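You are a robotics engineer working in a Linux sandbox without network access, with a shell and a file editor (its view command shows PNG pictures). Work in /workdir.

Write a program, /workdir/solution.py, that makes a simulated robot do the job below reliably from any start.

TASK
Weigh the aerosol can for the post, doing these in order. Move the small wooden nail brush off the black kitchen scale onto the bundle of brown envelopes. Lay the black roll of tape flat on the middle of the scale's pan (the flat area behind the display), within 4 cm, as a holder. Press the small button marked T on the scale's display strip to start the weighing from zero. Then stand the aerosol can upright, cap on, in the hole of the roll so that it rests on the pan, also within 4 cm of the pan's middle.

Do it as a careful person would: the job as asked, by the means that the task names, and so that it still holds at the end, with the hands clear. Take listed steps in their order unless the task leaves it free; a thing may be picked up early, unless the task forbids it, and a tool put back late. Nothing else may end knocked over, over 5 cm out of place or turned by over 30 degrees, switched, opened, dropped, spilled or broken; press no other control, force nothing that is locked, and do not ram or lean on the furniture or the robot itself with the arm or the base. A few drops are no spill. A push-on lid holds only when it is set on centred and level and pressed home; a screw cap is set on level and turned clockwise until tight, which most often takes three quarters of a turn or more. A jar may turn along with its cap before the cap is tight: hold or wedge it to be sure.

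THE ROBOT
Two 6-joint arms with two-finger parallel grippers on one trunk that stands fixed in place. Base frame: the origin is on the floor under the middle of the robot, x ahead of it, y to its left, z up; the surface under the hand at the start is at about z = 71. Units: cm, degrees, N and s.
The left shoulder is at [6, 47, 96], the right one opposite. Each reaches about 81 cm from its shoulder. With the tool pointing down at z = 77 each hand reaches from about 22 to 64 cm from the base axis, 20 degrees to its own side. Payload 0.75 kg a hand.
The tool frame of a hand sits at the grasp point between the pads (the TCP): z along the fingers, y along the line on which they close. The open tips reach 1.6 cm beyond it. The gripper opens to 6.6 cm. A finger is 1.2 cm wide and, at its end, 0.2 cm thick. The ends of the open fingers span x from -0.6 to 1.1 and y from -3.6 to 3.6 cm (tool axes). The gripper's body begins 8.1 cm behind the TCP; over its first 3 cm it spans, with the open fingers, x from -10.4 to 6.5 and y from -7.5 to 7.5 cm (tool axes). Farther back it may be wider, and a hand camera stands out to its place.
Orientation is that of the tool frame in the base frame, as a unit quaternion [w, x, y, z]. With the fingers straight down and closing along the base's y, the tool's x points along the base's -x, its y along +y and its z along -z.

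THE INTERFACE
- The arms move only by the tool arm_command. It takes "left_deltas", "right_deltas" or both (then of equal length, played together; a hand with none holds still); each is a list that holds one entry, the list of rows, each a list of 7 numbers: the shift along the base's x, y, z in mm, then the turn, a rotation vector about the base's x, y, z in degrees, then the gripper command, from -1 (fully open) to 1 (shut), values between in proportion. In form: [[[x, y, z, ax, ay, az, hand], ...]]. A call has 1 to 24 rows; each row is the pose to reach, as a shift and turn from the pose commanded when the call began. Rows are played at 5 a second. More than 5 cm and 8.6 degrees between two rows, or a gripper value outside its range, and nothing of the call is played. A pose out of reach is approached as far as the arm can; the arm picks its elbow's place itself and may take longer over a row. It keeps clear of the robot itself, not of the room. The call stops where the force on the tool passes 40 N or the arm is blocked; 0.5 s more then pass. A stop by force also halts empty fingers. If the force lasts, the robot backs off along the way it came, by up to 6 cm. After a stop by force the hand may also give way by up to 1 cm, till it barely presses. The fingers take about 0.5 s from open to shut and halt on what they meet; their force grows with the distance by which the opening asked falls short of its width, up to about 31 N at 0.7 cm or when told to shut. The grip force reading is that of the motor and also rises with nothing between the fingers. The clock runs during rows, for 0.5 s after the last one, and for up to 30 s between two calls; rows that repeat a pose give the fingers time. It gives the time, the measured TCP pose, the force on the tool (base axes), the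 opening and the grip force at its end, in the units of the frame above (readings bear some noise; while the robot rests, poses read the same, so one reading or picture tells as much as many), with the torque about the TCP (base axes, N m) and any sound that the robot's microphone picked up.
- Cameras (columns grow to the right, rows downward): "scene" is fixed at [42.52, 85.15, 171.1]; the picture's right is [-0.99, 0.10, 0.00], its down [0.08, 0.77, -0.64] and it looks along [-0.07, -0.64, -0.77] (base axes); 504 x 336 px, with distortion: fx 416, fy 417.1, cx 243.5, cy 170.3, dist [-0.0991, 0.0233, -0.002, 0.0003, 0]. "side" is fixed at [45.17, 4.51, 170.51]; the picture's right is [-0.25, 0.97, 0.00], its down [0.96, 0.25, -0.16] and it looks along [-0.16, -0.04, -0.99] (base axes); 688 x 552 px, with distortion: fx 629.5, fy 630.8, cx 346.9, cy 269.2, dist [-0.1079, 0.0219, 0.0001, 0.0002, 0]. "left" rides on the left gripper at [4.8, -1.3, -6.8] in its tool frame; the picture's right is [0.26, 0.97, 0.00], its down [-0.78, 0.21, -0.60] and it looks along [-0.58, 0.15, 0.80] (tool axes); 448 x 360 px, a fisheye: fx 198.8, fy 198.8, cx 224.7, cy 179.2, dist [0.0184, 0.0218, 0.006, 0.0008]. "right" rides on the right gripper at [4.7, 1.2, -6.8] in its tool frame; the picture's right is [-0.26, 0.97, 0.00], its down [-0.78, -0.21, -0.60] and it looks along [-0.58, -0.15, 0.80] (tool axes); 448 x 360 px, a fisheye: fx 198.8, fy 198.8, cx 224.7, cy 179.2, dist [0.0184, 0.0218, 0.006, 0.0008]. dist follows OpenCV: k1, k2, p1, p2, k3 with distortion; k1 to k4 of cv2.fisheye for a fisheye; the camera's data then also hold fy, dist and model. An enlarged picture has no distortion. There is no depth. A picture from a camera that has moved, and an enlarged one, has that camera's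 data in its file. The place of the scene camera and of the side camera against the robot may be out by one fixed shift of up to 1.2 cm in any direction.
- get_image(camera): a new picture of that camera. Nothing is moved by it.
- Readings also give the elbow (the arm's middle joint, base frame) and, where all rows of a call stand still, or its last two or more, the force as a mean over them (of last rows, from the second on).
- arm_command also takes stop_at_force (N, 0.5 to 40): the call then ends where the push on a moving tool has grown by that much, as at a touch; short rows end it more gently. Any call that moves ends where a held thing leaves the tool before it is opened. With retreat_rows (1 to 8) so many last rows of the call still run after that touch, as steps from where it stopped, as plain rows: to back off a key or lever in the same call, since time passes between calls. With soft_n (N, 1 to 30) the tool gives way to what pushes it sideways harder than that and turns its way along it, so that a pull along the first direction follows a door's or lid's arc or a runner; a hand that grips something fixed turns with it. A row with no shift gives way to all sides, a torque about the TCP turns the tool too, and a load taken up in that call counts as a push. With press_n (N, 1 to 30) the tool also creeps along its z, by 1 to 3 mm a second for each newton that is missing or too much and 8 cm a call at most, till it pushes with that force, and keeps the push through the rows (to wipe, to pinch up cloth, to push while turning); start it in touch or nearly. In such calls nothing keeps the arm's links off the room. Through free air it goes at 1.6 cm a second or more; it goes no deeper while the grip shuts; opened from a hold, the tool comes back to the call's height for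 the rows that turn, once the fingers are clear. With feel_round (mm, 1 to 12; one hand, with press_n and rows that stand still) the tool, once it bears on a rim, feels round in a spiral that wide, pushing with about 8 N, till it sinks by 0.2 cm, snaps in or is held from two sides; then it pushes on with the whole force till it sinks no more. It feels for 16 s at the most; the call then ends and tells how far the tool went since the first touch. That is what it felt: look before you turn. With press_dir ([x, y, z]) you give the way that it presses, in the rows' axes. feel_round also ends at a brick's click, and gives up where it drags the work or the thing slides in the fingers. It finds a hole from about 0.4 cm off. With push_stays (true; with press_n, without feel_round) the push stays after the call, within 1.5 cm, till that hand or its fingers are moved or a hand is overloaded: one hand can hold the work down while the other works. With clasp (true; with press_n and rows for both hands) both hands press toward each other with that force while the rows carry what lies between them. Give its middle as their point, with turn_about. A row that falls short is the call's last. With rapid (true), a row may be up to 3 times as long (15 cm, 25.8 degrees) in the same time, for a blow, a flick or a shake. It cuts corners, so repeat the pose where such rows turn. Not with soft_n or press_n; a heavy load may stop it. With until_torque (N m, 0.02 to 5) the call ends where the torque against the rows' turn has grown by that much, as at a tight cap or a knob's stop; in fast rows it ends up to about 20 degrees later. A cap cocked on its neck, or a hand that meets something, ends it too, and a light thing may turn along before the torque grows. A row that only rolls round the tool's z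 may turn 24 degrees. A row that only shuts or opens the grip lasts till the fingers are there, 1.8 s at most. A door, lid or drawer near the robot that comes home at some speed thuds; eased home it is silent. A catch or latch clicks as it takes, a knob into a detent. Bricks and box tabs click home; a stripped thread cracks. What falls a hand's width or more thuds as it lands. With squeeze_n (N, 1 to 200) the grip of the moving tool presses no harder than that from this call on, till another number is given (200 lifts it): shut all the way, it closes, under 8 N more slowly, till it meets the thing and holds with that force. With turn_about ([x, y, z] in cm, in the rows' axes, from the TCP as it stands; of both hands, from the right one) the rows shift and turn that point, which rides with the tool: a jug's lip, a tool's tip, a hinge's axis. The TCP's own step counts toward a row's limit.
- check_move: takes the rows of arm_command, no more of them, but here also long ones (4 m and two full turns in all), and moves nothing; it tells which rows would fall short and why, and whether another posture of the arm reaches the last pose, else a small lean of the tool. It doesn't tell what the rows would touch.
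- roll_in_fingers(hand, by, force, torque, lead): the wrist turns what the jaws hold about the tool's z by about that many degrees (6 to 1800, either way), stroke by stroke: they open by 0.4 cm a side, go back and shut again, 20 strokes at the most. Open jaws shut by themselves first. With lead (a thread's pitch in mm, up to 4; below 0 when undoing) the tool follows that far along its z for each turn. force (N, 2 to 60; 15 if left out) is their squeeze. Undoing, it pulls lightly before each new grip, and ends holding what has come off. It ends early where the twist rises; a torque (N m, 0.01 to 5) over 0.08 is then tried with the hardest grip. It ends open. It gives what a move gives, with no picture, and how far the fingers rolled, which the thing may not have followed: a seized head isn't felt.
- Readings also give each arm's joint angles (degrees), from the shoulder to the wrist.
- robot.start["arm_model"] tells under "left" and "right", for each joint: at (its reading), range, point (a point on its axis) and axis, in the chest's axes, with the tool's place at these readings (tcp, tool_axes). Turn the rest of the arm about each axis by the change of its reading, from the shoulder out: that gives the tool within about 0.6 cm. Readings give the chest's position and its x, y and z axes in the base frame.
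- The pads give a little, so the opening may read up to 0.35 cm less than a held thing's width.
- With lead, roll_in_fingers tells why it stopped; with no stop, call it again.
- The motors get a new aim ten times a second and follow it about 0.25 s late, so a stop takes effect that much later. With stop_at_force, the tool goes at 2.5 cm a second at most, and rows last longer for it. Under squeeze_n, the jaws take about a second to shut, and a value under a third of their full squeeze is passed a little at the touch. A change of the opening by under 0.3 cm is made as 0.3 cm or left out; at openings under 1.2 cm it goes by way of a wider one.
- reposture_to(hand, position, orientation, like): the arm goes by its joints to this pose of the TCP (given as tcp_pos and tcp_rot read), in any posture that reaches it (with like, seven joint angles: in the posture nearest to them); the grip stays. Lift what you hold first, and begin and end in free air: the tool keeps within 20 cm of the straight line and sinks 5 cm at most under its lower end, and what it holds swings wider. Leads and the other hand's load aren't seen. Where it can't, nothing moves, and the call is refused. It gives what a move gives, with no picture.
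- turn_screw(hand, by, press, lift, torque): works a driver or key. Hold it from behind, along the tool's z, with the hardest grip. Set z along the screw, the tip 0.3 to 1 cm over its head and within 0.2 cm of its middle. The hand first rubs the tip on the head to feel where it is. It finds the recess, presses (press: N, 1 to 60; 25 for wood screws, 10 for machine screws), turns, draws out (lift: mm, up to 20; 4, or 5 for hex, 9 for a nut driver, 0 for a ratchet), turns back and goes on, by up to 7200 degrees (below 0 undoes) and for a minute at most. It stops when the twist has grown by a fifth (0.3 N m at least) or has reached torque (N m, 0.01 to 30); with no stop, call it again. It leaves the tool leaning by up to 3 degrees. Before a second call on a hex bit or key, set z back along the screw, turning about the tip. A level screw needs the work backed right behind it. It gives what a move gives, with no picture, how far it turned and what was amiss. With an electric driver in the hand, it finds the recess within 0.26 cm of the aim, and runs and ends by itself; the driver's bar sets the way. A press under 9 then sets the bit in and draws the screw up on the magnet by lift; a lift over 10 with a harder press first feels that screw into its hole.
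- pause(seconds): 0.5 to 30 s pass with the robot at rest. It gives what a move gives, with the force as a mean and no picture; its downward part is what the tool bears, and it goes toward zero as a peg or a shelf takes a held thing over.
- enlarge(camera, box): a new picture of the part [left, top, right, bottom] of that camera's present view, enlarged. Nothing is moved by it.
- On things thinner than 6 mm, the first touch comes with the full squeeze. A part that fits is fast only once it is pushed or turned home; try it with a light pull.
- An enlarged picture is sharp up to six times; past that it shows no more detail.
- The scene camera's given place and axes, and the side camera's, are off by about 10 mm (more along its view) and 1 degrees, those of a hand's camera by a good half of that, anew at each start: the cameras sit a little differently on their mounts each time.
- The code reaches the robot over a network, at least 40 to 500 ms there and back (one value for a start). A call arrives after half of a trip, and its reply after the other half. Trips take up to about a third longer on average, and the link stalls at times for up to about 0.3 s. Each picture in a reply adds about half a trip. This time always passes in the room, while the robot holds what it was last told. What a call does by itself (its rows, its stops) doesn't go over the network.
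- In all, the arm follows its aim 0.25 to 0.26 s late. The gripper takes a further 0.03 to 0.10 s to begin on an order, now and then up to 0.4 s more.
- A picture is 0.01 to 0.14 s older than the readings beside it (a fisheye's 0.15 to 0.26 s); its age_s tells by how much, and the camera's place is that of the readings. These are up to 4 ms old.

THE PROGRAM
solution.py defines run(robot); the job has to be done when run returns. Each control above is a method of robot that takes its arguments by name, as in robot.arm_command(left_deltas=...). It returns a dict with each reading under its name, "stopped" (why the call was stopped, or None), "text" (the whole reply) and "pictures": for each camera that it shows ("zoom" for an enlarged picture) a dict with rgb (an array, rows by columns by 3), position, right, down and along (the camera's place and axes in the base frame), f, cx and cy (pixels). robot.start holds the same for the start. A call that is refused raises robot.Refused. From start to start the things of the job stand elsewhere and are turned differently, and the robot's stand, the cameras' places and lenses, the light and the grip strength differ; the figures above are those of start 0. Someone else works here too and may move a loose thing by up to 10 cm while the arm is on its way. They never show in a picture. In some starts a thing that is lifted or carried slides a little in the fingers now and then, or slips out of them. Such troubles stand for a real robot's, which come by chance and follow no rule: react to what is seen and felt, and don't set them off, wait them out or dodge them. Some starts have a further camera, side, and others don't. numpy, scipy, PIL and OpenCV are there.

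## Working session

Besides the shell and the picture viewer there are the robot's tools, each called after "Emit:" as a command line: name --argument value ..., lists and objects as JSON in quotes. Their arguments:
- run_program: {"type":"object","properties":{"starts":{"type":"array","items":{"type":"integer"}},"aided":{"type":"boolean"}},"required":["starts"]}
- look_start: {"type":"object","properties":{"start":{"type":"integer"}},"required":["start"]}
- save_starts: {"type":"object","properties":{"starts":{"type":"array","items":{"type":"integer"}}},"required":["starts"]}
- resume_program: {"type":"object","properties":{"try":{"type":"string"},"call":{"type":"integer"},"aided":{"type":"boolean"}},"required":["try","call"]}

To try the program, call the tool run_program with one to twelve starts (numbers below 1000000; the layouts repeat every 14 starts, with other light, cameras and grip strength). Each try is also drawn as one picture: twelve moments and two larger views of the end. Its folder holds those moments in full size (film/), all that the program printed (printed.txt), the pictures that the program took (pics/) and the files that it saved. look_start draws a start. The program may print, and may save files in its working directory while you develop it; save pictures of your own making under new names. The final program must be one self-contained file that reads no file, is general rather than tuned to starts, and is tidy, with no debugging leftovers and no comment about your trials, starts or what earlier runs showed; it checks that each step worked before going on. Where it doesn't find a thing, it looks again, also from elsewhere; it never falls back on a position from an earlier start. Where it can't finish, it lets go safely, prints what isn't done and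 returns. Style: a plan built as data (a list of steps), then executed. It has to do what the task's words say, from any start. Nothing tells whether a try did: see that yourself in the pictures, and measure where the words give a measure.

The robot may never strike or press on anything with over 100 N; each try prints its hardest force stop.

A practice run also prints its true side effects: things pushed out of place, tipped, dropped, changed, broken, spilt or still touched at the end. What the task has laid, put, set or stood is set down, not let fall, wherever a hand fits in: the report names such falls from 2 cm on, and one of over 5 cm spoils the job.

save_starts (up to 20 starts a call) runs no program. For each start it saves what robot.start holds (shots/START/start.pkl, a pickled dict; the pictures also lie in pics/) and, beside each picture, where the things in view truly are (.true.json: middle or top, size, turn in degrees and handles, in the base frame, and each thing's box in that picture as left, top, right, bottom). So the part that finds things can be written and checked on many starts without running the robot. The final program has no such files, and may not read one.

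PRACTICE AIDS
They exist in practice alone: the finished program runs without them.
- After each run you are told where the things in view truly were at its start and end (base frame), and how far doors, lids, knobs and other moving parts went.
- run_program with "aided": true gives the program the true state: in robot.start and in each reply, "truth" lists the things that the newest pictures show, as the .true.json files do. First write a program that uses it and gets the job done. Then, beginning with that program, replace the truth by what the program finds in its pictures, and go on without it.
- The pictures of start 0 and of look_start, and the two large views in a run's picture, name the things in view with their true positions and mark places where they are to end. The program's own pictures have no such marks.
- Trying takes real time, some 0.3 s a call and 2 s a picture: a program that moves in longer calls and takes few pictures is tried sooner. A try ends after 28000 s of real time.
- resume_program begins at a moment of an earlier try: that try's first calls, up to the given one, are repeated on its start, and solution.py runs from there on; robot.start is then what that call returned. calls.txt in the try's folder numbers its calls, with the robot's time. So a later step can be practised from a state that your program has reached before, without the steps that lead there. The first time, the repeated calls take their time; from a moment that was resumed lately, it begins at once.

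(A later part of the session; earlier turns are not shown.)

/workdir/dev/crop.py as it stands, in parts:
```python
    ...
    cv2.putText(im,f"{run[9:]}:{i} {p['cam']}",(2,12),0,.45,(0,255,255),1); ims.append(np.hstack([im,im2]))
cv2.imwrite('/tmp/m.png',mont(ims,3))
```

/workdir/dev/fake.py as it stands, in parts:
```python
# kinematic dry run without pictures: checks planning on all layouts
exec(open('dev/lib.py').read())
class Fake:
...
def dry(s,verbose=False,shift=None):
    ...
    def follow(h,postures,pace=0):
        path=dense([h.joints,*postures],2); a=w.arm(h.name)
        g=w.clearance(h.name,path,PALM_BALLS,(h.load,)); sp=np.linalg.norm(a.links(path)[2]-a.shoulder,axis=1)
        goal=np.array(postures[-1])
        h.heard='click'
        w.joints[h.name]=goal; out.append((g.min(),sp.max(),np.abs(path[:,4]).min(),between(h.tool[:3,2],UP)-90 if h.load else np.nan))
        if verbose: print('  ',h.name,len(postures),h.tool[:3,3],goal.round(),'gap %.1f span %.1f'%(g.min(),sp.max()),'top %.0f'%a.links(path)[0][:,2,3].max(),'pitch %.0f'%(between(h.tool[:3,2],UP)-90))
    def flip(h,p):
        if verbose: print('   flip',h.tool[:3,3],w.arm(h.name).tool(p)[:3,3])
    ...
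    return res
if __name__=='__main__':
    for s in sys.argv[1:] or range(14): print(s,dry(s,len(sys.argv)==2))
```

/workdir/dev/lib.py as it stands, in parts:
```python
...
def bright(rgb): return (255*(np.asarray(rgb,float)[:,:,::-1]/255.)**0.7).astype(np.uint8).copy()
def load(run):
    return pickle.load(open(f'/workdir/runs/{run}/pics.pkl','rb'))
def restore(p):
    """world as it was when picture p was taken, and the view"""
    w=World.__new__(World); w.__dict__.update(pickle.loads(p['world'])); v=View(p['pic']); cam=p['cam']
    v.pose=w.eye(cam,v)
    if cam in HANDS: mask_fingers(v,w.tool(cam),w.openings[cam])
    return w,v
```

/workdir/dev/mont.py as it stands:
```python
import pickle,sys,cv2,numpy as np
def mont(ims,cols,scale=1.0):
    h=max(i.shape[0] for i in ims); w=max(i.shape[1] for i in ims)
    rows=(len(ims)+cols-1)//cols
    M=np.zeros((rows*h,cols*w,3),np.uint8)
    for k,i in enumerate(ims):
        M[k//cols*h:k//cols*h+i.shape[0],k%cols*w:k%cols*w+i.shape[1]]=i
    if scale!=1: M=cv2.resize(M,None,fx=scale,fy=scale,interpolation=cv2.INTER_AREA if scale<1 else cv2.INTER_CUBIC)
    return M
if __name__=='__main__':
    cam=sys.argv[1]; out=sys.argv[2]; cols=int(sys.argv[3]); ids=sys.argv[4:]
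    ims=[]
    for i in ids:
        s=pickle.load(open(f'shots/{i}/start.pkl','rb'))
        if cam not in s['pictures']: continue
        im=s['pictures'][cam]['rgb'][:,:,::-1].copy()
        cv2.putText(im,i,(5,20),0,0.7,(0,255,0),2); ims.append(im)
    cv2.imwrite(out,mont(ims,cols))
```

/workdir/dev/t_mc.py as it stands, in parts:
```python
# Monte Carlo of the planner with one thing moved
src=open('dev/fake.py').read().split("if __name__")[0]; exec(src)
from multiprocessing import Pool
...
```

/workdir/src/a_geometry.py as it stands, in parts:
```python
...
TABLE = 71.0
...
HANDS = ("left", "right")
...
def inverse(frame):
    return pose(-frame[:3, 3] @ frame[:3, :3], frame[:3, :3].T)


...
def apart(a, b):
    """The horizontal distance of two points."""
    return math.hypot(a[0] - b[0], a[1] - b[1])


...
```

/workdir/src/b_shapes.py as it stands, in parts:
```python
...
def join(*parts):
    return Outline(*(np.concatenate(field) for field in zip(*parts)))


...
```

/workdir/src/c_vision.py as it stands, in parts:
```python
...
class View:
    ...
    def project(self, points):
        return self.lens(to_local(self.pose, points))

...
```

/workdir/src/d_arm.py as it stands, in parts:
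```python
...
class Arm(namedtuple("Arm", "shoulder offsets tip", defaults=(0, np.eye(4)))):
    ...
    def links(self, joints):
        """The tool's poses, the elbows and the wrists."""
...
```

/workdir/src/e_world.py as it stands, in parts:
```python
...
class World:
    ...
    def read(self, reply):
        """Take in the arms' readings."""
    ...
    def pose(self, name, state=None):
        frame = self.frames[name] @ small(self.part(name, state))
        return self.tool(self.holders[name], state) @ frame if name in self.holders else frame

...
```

Emit:
run_program --starts '[0,1,4,6,7,12]' --aided true

```text
start 0: the program ran to its end; ended at 310 s after 184 calls; force stops 0; side effects: none; picture: runs/023_start0/film.png
truly, at the start (base frame, cm): nail brush middle [38.5, 4.0, 74.5], turned -89.0 degrees; bundle of envelopes middle [46.2, 25.5, 71.7], turned -135.0 degrees; duct tape middle [36.6, -27.3, 73.4], turned -4.0 degrees; kitchen scale pan top [43.8, 0.0, 72.8], turned -90.0 degrees; kitchen scale tare button middle [33.4, -5.5, 72.9], slid to -0.0 (shut 0.0, open 0.2); air freshener can middle [52.4, -18.9, 80.7], turned 127.0 degrees; lid middle [52.4, -18.9, 90.0], turned 127.0 degrees; kitchen scale middle [42.0, 0.0, 71.9], turned -90.0 degrees; front short carton flap middle [77.5, -27.1, 85.5], turned to -0.0 degrees (shut 0.0, open 160.0)
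truly, at the end (base frame, cm): nail brush middle [46.1, 25.4, 74.1], turned -118.0 degrees; bundle of envelopes middle [46.2, 25.4, 71.7], turned -135.0 degrees; duct tape middle [43.6, -0.1, 75.2], turned 97.0 degrees; kitchen scale pan top [43.8, 0.0, 72.8], turned -90.0 degrees; kitchen scale tare button middle [33.4, -5.5, 72.9], slid to -0.0 (shut 0.0, open 0.2); air freshener can middle [43.6, -0.1, 82.5], turned 146.0 degrees
truly, parts that move: kitchen scale tare button slides from 0 (shut) to 2 (open) mm: -0 at the start, -0 to 1.4 on the way, -0 at the end; front short carton flap turns from 0 (shut) to 160 (open) degrees: -0 at the start, -0 to -0 on the way, -0 at the end; shoe box lid turns from 0 (shut) to 165 (open) degrees: -0 at the start, -0 to -0 on the way, -0 at the end; left long carton flap turns from 0 (shut) to 160 (open) degrees: 0 at the start, 0 to 0 on the way, 0 at the end; right long carton flap turns from 0 (shut) to 160 (open) degrees: 0 at the start, 0 to 0 on the way, 0 at the end
Trouble: test fault
Trouble: test fault
t 308.5 cpu 47 calls 184 pics 102 troubles 2

start 1: the program ran to its end; ended at 366 s after 292 calls; force stops 1, the hardest at 40 N; side effects: brush tipped; duct tape was dropped, not set down; duct tape was let fall 10 cm into its place; picture: runs/023_start1/film.png
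truly, at the start (base frame, cm): nail brush middle [37.7, 5.4, 74.5], turned -168.0 degrees; bundle of envelopes middle [40.1, 36.8, 71.7], turned 77.0 degrees; duct tape middle [28.4, -30.7, 73.4], turned 110.0 degrees; kitchen scale pan top [38.8, 0.0, 72.8], turned -90.0 degrees; kitchen scale tare button middle [28.4, -5.5, 72.9], slid to -0.0 (shut 0.0, open 0.2); air freshener can middle [47.1, -24.1, 80.7], turned -172.0 degrees; lid middle [47.1, -24.1, 90.0], turned -172.0 degrees; kitchen scale middle [37.0, 0.0, 71.9], turned -90.0 degrees; front short carton flap middle [72.5, -27.1, 85.5], turned to -0.0 degrees (shut 0.0, open 160.0)
truly, at the end (base frame, cm): nail brush middle [41.0, 37.1, 74.1], turned 161.0 degrees; bundle of envelopes middle [41.1, 37.0, 71.7], turned 77.0 degrees; duct tape middle [27.3, -20.6, 73.4], turned 85.0 degrees; kitchen scale pan top [38.8, 0.0, 72.8], turned -90.0 degrees; kitchen scale tare button middle [28.4, -5.5, 72.9], slid to -0.0 (shut 0.0, open 0.2); air freshener can middle [47.1, -24.1, 80.7], turned -172.0 degrees; lid middle [47.1, -24.1, 90.0], turned -172.0 degrees
truly, parts that move: kitchen scale tare button slides from 0 (shut) to 2 (open) mm: -0 at the start, -0 to -0 on the way, -0 at the end; front short carton flap turns from 0 (shut) to 160 (open) degrees: -0 at the start, -0 to -0 on the way, -0 at the end; shoe box lid turns from 0 (shut) to 165 (open) degrees: -0 at the start, -0 to -0 on the way, -0 at the end; right long carton flap turns from 0 (shut) to 160 (open) degrees: 0 at the start, 0 to 0 on the way, 0 at the end; left long carton flap turns from 0 (shut) to 160 (open) degrees: 0 at the start, 0 to 0 on the way, 0 at the end
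Trouble: test fault
Trouble: test fault
Trouble: the left hand was stopped in row 5 (left hand): the force on the tool passed its limit at 40 N (the readings are from after the stop); the commanded pose is now the measured one
Trouble: the brush is nowhere to be seen
Trouble: the brush isn't where it is looked for
Trouble: the brush isn't where it is looked for
Not done: move the nail brush onto the envelopes
Not done: lay the roll of tape on the middle of the pan
Not done: press T to weigh from zero
Not done: stand the can in the roll
Not done: take the hands away and look it all over
t 366.2 cpu 89 calls 292 pics 200 troubles 6

start 4: the program ran to its end; ended at 184 s after 146 calls; force stops 0; side effects: brush tipped; duct tape was dropped, not set down; duct tape was let fall 5 cm into its place; picture: runs/023_start4/film.png
truly, at the start (base frame, cm): nail brush middle [38.8, 10.2, 74.5], turned 14.0 degrees; bundle of envelopes middle [48.3, 31.0, 71.7], turned -159.0 degrees; duct tape middle [33.6, -15.2, 73.4], turned 30.0 degrees; kitchen scale pan top [43.8, 5.0, 72.8], turned -90.0 degrees; kitchen scale tare button middle [33.4, -0.5, 72.9], slid to -0.0 (shut 0.0, open 0.2); air freshener can middle [56.4, -16.1, 80.7], turned 44.0 degrees; lid middle [56.4, -16.1, 90.0], turned 44.0 degrees; kitchen scale middle [42.0, 5.0, 71.9], turned -90.0 degrees; front short carton flap middle [77.5, -22.1, 85.5], turned to -0.0 degrees (shut 0.0, open 160.0)
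truly, at the end (base frame, cm): nail brush middle [48.3, 30.8, 74.2], turned 12.0 degrees; bundle of envelopes middle [48.3, 31.0, 71.7], turned -159.0 degrees; duct tape middle [35.0, -12.6, 73.4], turned 18.0 degrees; kitchen scale pan top [43.8, 5.1, 72.8], turned -90.0 degrees; kitchen scale tare button middle [33.3, -0.4, 72.9], slid to -0.0 (shut 0.0, open 0.2); air freshener can middle [56.4, -16.1, 80.7], turned 44.0 degrees; lid middle [56.4, -16.1, 90.0], turned 44.0 degrees
truly, parts that move: kitchen scale tare button slides from 0 (shut) to 2 (open) mm: -0 at the start, -0 to -0 on the way, -0 at the end; front short carton flap turns from 0 (shut) to 160 (open) degrees: -0 at the start, -0 to -0 on the way, -0 at the end; shoe box lid turns from 0 (shut) to 165 (open) degrees: -0 at the start, -0 to -0 on the way, -0 at the end; right long carton flap turns from 0 (shut) to 160 (open) degrees: 0 at the start, 0 to 0 on the way, 0 at the end; left long carton flap turns from 0 (shut) to 160 (open) degrees: 0 at the start, 0 to 0 on the way, 0 at the end
Trouble: test fault
Trouble: test fault
Trouble: no hand reaches the brush
Trouble: no hand reaches the brush
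Trouble: no hand reaches the brush
Trouble: no hand reaches the brush
Not done: move the nail brush onto the envelopes
Not done: lay the roll of tape on the middle of the pan
Not done: press T to weigh from zero
Not done: stand the can in the roll
Not done: take the hands away and look it all over
t 184.0 cpu 35 calls 146 pics 89 troubles 10

start 6: the program ran to its end; ended at 294 s after 233 calls; force stops 0; side effects: brush tipped; picture: runs/023_start6/film.png
truly, at the start (base frame, cm): nail brush middle [47.4, 9.7, 74.5], turned -7.0 degrees; bundle of envelopes middle [63.2, 28.8, 71.7], turned 59.0 degrees; duct tape middle [45.4, -16.5, 73.4], turned 50.0 degrees; kitchen scale pan top [48.8, 5.0, 72.8], turned -90.0 degrees; kitchen scale tare button middle [38.4, -0.5, 72.9], slid to -0.0 (shut 0.0, open 0.2); air freshener can middle [67.5, -17.7, 80.7], turned 9.0 degrees; lid middle [67.5, -17.7, 90.0], turned 9.0 degrees; kitchen scale middle [47.0, 5.0, 71.9], turned -90.0 degrees; front short carton flap middle [82.5, -22.1, 85.5], turned to -0.0 degrees (shut 0.0, open 160.0)
truly, at the end (base frame, cm): nail brush middle [62.5, 29.1, 74.1], turned -21.0 degrees; bundle of envelopes middle [62.9, 28.3, 71.7], turned 60.0 degrees; duct tape middle [49.0, 4.8, 75.2], turned -18.0 degrees; kitchen scale pan top [48.8, 5.0, 72.8], turned -90.0 degrees; kitchen scale tare button middle [38.4, -0.5, 72.9], slid to -0.0 (shut 0.0, open 0.2); air freshener can middle [49.2, 4.9, 82.5], turned 40.0 degrees; lid middle [49.2, 4.9, 91.8], turned 40.0 degrees
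truly, parts that move: kitchen scale tare button slides from 0 (shut) to 2 (open) mm: -0 at the start, -0 to 2 on the way, -0 at the end; front short carton flap turns from 0 (shut) to 160 (open) degrees: -0 at the start, -0 to -0 on the way, -0 at the end; shoe box lid turns from 0 (shut) to 165 (open) degrees: -0 at the start, -0 to -0 on the way, -0 at the end; left long carton flap turns from 0 (shut) to 160 (open) degrees: 0 at the start, 0 to 0 on the way, 0 at the end; right long carton flap turns from 0 (shut) to 160 (open) degrees: 0 at the start, 0 to 0 on the way, 0 at the end
Trouble: test fault
Trouble: the brush isn't where it is looked for
Trouble: test fault
t 293.6 cpu 60 calls 233 pics 136 troubles 3

start 7: the program ran to its end; ended at 315 s after 177 calls; force stops 0; side effects: none; picture: runs/023_start7/film.png
truly, at the start (base frame, cm): nail brush middle [36.1, -2.3, 74.5], turned -77.0 degrees; bundle of envelopes middle [49.7, 18.8, 71.7], turned 23.0 degrees; duct tape middle [39.6, -25.2, 73.4], turned 40.0 degrees; kitchen scale pan top [43.8, -5.0, 72.8], turned -90.0 degrees; kitchen scale tare button middle [33.4, -10.5, 72.9], slid to -0.0 (shut 0.0, open 0.2); air freshener can middle [60.7, -25.3, 80.7], turned 71.0 degrees; lid middle [60.7, -25.3, 90.0], turned 71.0 degrees; kitchen scale middle [42.0, -5.0, 71.9], turned -90.0 degrees; front short carton flap middle [77.5, -32.1, 85.5], turned to -0.0 degrees (shut 0.0, open 160.0)
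truly, at the end (base frame, cm): nail brush middle [49.9, 18.8, 74.1], turned -40.0 degrees; bundle of envelopes middle [49.7, 18.8, 71.7], turned 23.0 degrees; duct tape middle [43.8, -5.0, 75.2], turned 62.0 degrees; kitchen scale pan top [43.8, -5.0, 72.8], turned -90.0 degrees; kitchen scale tare button middle [33.4, -10.5, 72.9], slid to -0.0 (shut 0.0, open 0.2); air freshener can middle [43.8, -4.8, 82.5], turned 98.0 degrees
truly, parts that move: kitchen scale tare button slides from 0 (shut) to 2 (open) mm: -0 at the start, -0 to 1 on the way, -0 at the end; front short carton flap turns from 0 (shut) to 160 (open) degrees: -0 at the start, -0 to -0 on the way, -0 at the end; shoe box lid turns from 0 (shut) to 165 (open) degrees: -0 at the start, -0 to -0 on the way, -0 at the end; left long carton flap turns from 0 (shut) to 160 (open) degrees: 0 at the start, 0 to 0 on the way, 0 at the end; right long carton flap turns from 0 (shut) to 160 (open) degrees: 0 at the start, 0 to 0 on the way, 0 at the end
Trouble: test fault
Trouble: test fault
t 313.3 cpu 44 calls 177 pics 96 troubles 2

start 12: the program ran to its end; ended at 364 s after 227 calls; force stops 0; side effects: none; picture: runs/023_start12/film.png
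truly, at the start (base frame, cm): nail brush middle [36.0, 1.8, 74.5], turned 129.0 degrees; bundle of envelopes middle [46.3, 32.3, 71.7], turned 163.0 degrees; duct tape middle [31.4, -25.3, 73.4], turned -47.0 degrees; kitchen scale pan top [38.8, 5.0, 72.8], turned -90.0 degrees; kitchen scale tare button middle [28.4, -0.5, 72.9], slid to -0.0 (shut 0.0, open 0.2); air freshener can middle [58.2, -8.6, 80.7], turned -10.0 degrees; lid middle [58.2, -8.6, 90.0], turned -10.0 degrees; kitchen scale middle [37.0, 5.0, 71.9], turned -90.0 degrees; shoe box lid middle [83.6, 29.4, 83.5], turned to -0.0 degrees (shut 0.0, open 165.0); front short carton flap middle [72.5, -22.1, 85.5], turned to -0.0 degrees (shut 0.0, open 160.0); shoe box middle [83.5, 30.9, 77.4], turned -88.0 degrees
truly, at the end (base frame, cm): nail brush middle [46.6, 32.2, 74.1], turned 170.0 degrees; bundle of envelopes middle [46.3, 32.3, 71.7], turned 163.0 degrees; duct tape middle [38.6, 5.5, 75.2], turned 52.0 degrees; kitchen scale pan top [38.8, 5.0, 72.8], turned -90.0 degrees; kitchen scale tare button middle [28.4, -0.5, 72.9], slid to -0.0 (shut 0.0, open 0.2); air freshener can middle [38.8, 5.6, 82.5], turned 11.0 degrees; lid middle [38.8, 5.6, 91.8], turned 11.0 degrees
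truly, parts that move: kitchen scale tare button slides from 0 (shut) to 2 (open) mm: -0 at the start, -0 to 1.2 on the way, -0 at the end; shoe box lid turns from 0 (shut) to 165 (open) degrees: -0 at the start, -0 to -0 on the way, -0 at the end; front short carton flap turns from 0 (shut) to 160 (open) degrees: -0 at the start, -0 to -0 on the way, -0 at the end; left long carton flap turns from 0 (shut) to 160 (open) degrees: 0 at the start, 0 to 0 on the way, 0 at the end; right long carton flap turns from 0 (shut) to 160 (open) degrees: 0 at the start, 0 to 0 on the way, 0 at the end
Trouble: the left hand was stopped in row 10 (left hand): the held thing left the tool; the commanded pose is now the measured one
Trouble: test fault
Trouble: test fault
t 362.6 cpu 75 calls 227 pics 122 troubles 3
```

```bash
cd /workdir; python3 - <<'E'
exec(open('dev/lib.py').read())
for run in ('023_start1','023_start4','023_start6','023_start0','023_start7','023_start12'):
    C=pickle.load(open(f'runs/{run}/calls.pkl','rb')); last=None; out=[]
    for i,(n,kw,r) in enumerate(C):
        t={t['name']:t for t in r.get('truth',[])}.get('nail brush')
        if t and (last is None or abs(t['tilt']-last)>15): out.append(f"#{i+1} t{r['t']:.0f} tilt {t['tilt']} c {t['centre']}"); last=t['tilt']
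    print(run,'; '.join(out))
print(t)
ims=[]
for run in ('023_start1','023_start4','023_start6'):
    P=load(run); got={}
    for i,p in enumerate(P):
        t=p['truth'].get('nail brush')
        if t and t['tilt']>60 and t['centre'][2]<75:
            w,v=restore(p); px=v.project(np.array(t['centre'],float)); d=np.linalg.norm(v.pose[:3,3]-t['centre']); r=int(9*p['pic']['f']/d)
            if r<px[0]<v.rgb.shape[1]-r and r<px[1]<v.rgb.shape[0]-r and not p['box'] and len(got.setdefault(p['cam'][:2],[]))<(3 if p['cam'] in HANDS else 1) and (p['cam'] not in HANDS or d<24):
                im=cv2.resize(bright(p['pic']['rgb'])[int(px[1])-r:int(px[1])+r,int(px[0])-r:int(px[0])+r],(240,240),interpolation=cv2.INTER_CUBIC); cv2.putText(im,f"{run[-2:]} {i} {p['cam']} {t['tilt']}",(2,14),0,.5,(0,255,255),1); got[p['cam'][:2]].append(im)
    ims+=(sum(got.values(),[])+[np.zeros((240,240,3),np.uint8)]*5)[:5]
cv2.imwrite('/tmp/m.png',mont(ims,5,1))
E
```

```text
023_start1 #1 t2 tilt 0 c [37.7, 5.4, 74.5]; #42 t54 tilt 180 c [43.9, 18.1, 72.7]
023_start4 #1 t2 tilt 0 c [38.8, 10.2, 74.5]; #36 t43 tilt 77 c [42.0, 16.7, 72.7]
023_start6 #1 t2 tilt 0 c [47.4, 9.7, 74.5]; #36 t43 tilt 147 c [54.6, 18.9, 73.3]; #116 t126 tilt 163 c [63.0, 28.4, 78.9]; #121 t133 tilt 180 c [62.5, 29.1, 74.1]
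023_start0 #1 t2 tilt 0 c [38.5, 4.0, 74.5]
023_start7 #1 t2 tilt 0 c [36.1, -2.3, 74.5]
023_start12 #1 t2 tilt 0 c [36.0, 1.8, 74.5]
{'name': 'nail brush', 'centre': [46.6, 32.2, 74.1], 'size': [9.5, 3.6, 3.4], 'yaw': 170.0, 'tilt': 0, 'foot_top_z': [72.4, 75.8]}
```

View /tmp/m.png

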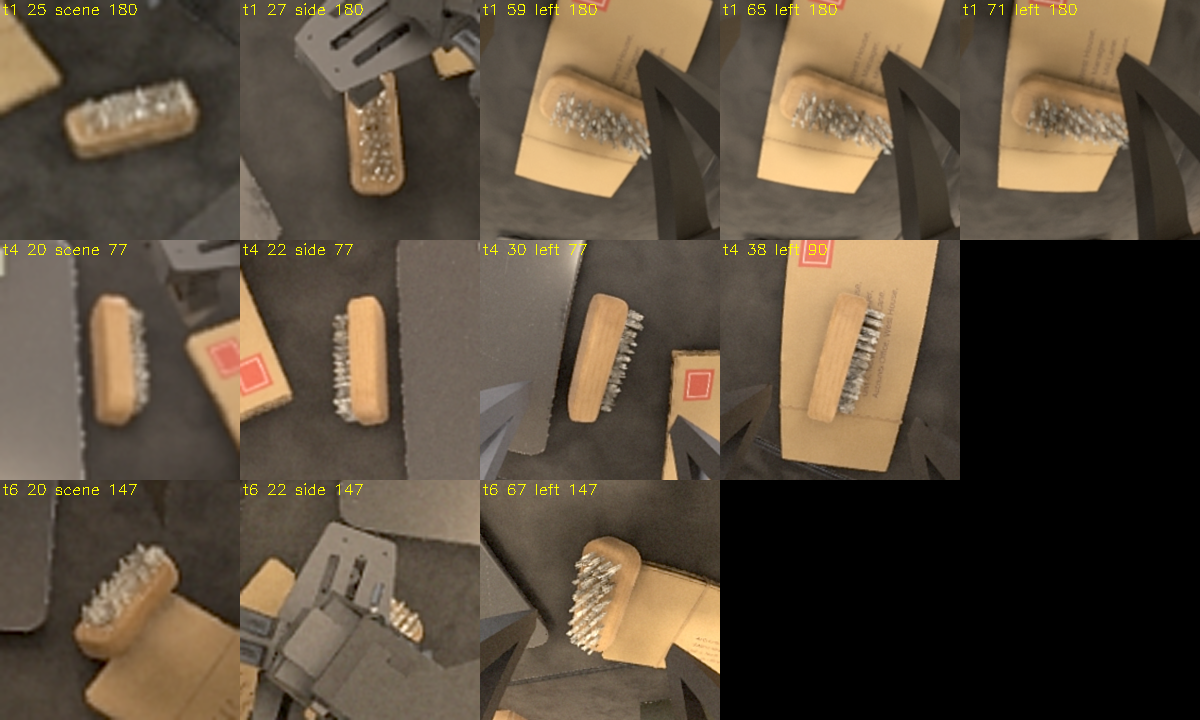

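```bash
cd /workdir; cat > dev/t_h.py <<'E'
src=open('dev/fake.py').read().split("if __name__")[0]
src=src.replace("        h.heard='click'\n","""        h.heard='click'
        if h.load and len(path)>8:
            f=a.links(path)[0]@(inverse(h.tool)@w.pose(h.load)); HH.append('%s z %.1f..%.1f tilt %.0f len %.0f'%(h.load[:2],f[:,2,3].min()-TABLE,f[:,2,3].max()-TABLE,np.degrees(np.arccos(f[:,2,2].clip(-1,1))).max(),np.linalg.norm(np.diff(f[:,:3,3],axis=0),axis=1).sum())) if apart(f[0,:3,3],f[-1,:3,3])>5 else 0
""")
HH=[]; exec(src)
for s in range(14):
    HH.clear(); dry(s); print(s,' | '.join(HH))
E
python3 dev/t_h.py
```

```text
0 br z 4.8..4.8 tilt 0 len 23 | ta z 5.2..10.6 tilt 3 len 39 | ca z 9.6..9.6 tilt 0 len 21
1 br z 4.8..4.9 tilt 0 len 33 | ta z 5.2..6.8 tilt 0 len 37 | ca z 9.6..9.7 tilt 0 len 26
2 br z 4.8..4.9 tilt 1 len 28 | ta z 4.5..5.2 tilt 8 len 30 | ca z 9.6..9.6 tilt 0 len 27
3 br z 4.6..4.8 tilt 1 len 27 | ta z 5.2..8.8 tilt 33 len 37 | ca z 9.6..9.6 tilt 0 len 29
4 br z 4.8..4.8 tilt 0 len 23 | ta z 5.2..6.4 tilt 14 len 25 | ca z 9.6..9.6 tilt 0 len 25
5 br z 4.8..5.8 tilt 8 len 43 | ta z 5.2..5.4 tilt 0 len 19 | ca z 9.6..9.6 tilt 0 len 26
6 br z 4.7..4.8 tilt 1 len 25 | ta z 5.2..8.5 tilt 25 len 30 | ca z 9.6..9.7 tilt 0 len 30
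7 br z 4.8..4.8 tilt 0 len 25 | ta z 5.2..5.3 tilt 0 len 21 | ca z 9.6..9.6 tilt 0 len 27
8 br z 4.8..4.8 tilt 0 len 22 | ta z 5.2..6.8 tilt 1 len 37 | ca z 9.6..9.7 tilt 1 len 28
9 br z 4.8..5.8 tilt 7 len 25 | ta z 5.2..5.4 tilt 1 len 20 | ca z 9.6..9.7 tilt 1 len 27
10 br z 4.7..4.8 tilt 1 len 21 | ta z 5.2..6.4 tilt 14 len 31 | ca z 9.6..9.6 tilt 0 len 17
11 br z 3.7..4.8 tilt 5 len 33 | ta z 5.2..6.4 tilt 3 len 28 | ca z 9.6..9.6 tilt 0 len 19
12 br z 4.8..4.8 tilt 0 len 33 | ta z 4.9..5.3 tilt 7 len 31 | ca z 9.6..9.6 tilt 0 len 24
13 br z 4.7..4.8 tilt 1 len 35 | ta z 5.2..8.6 tilt 29 len 33 | ca z 9.6..9.6 tilt 0 len 26
```

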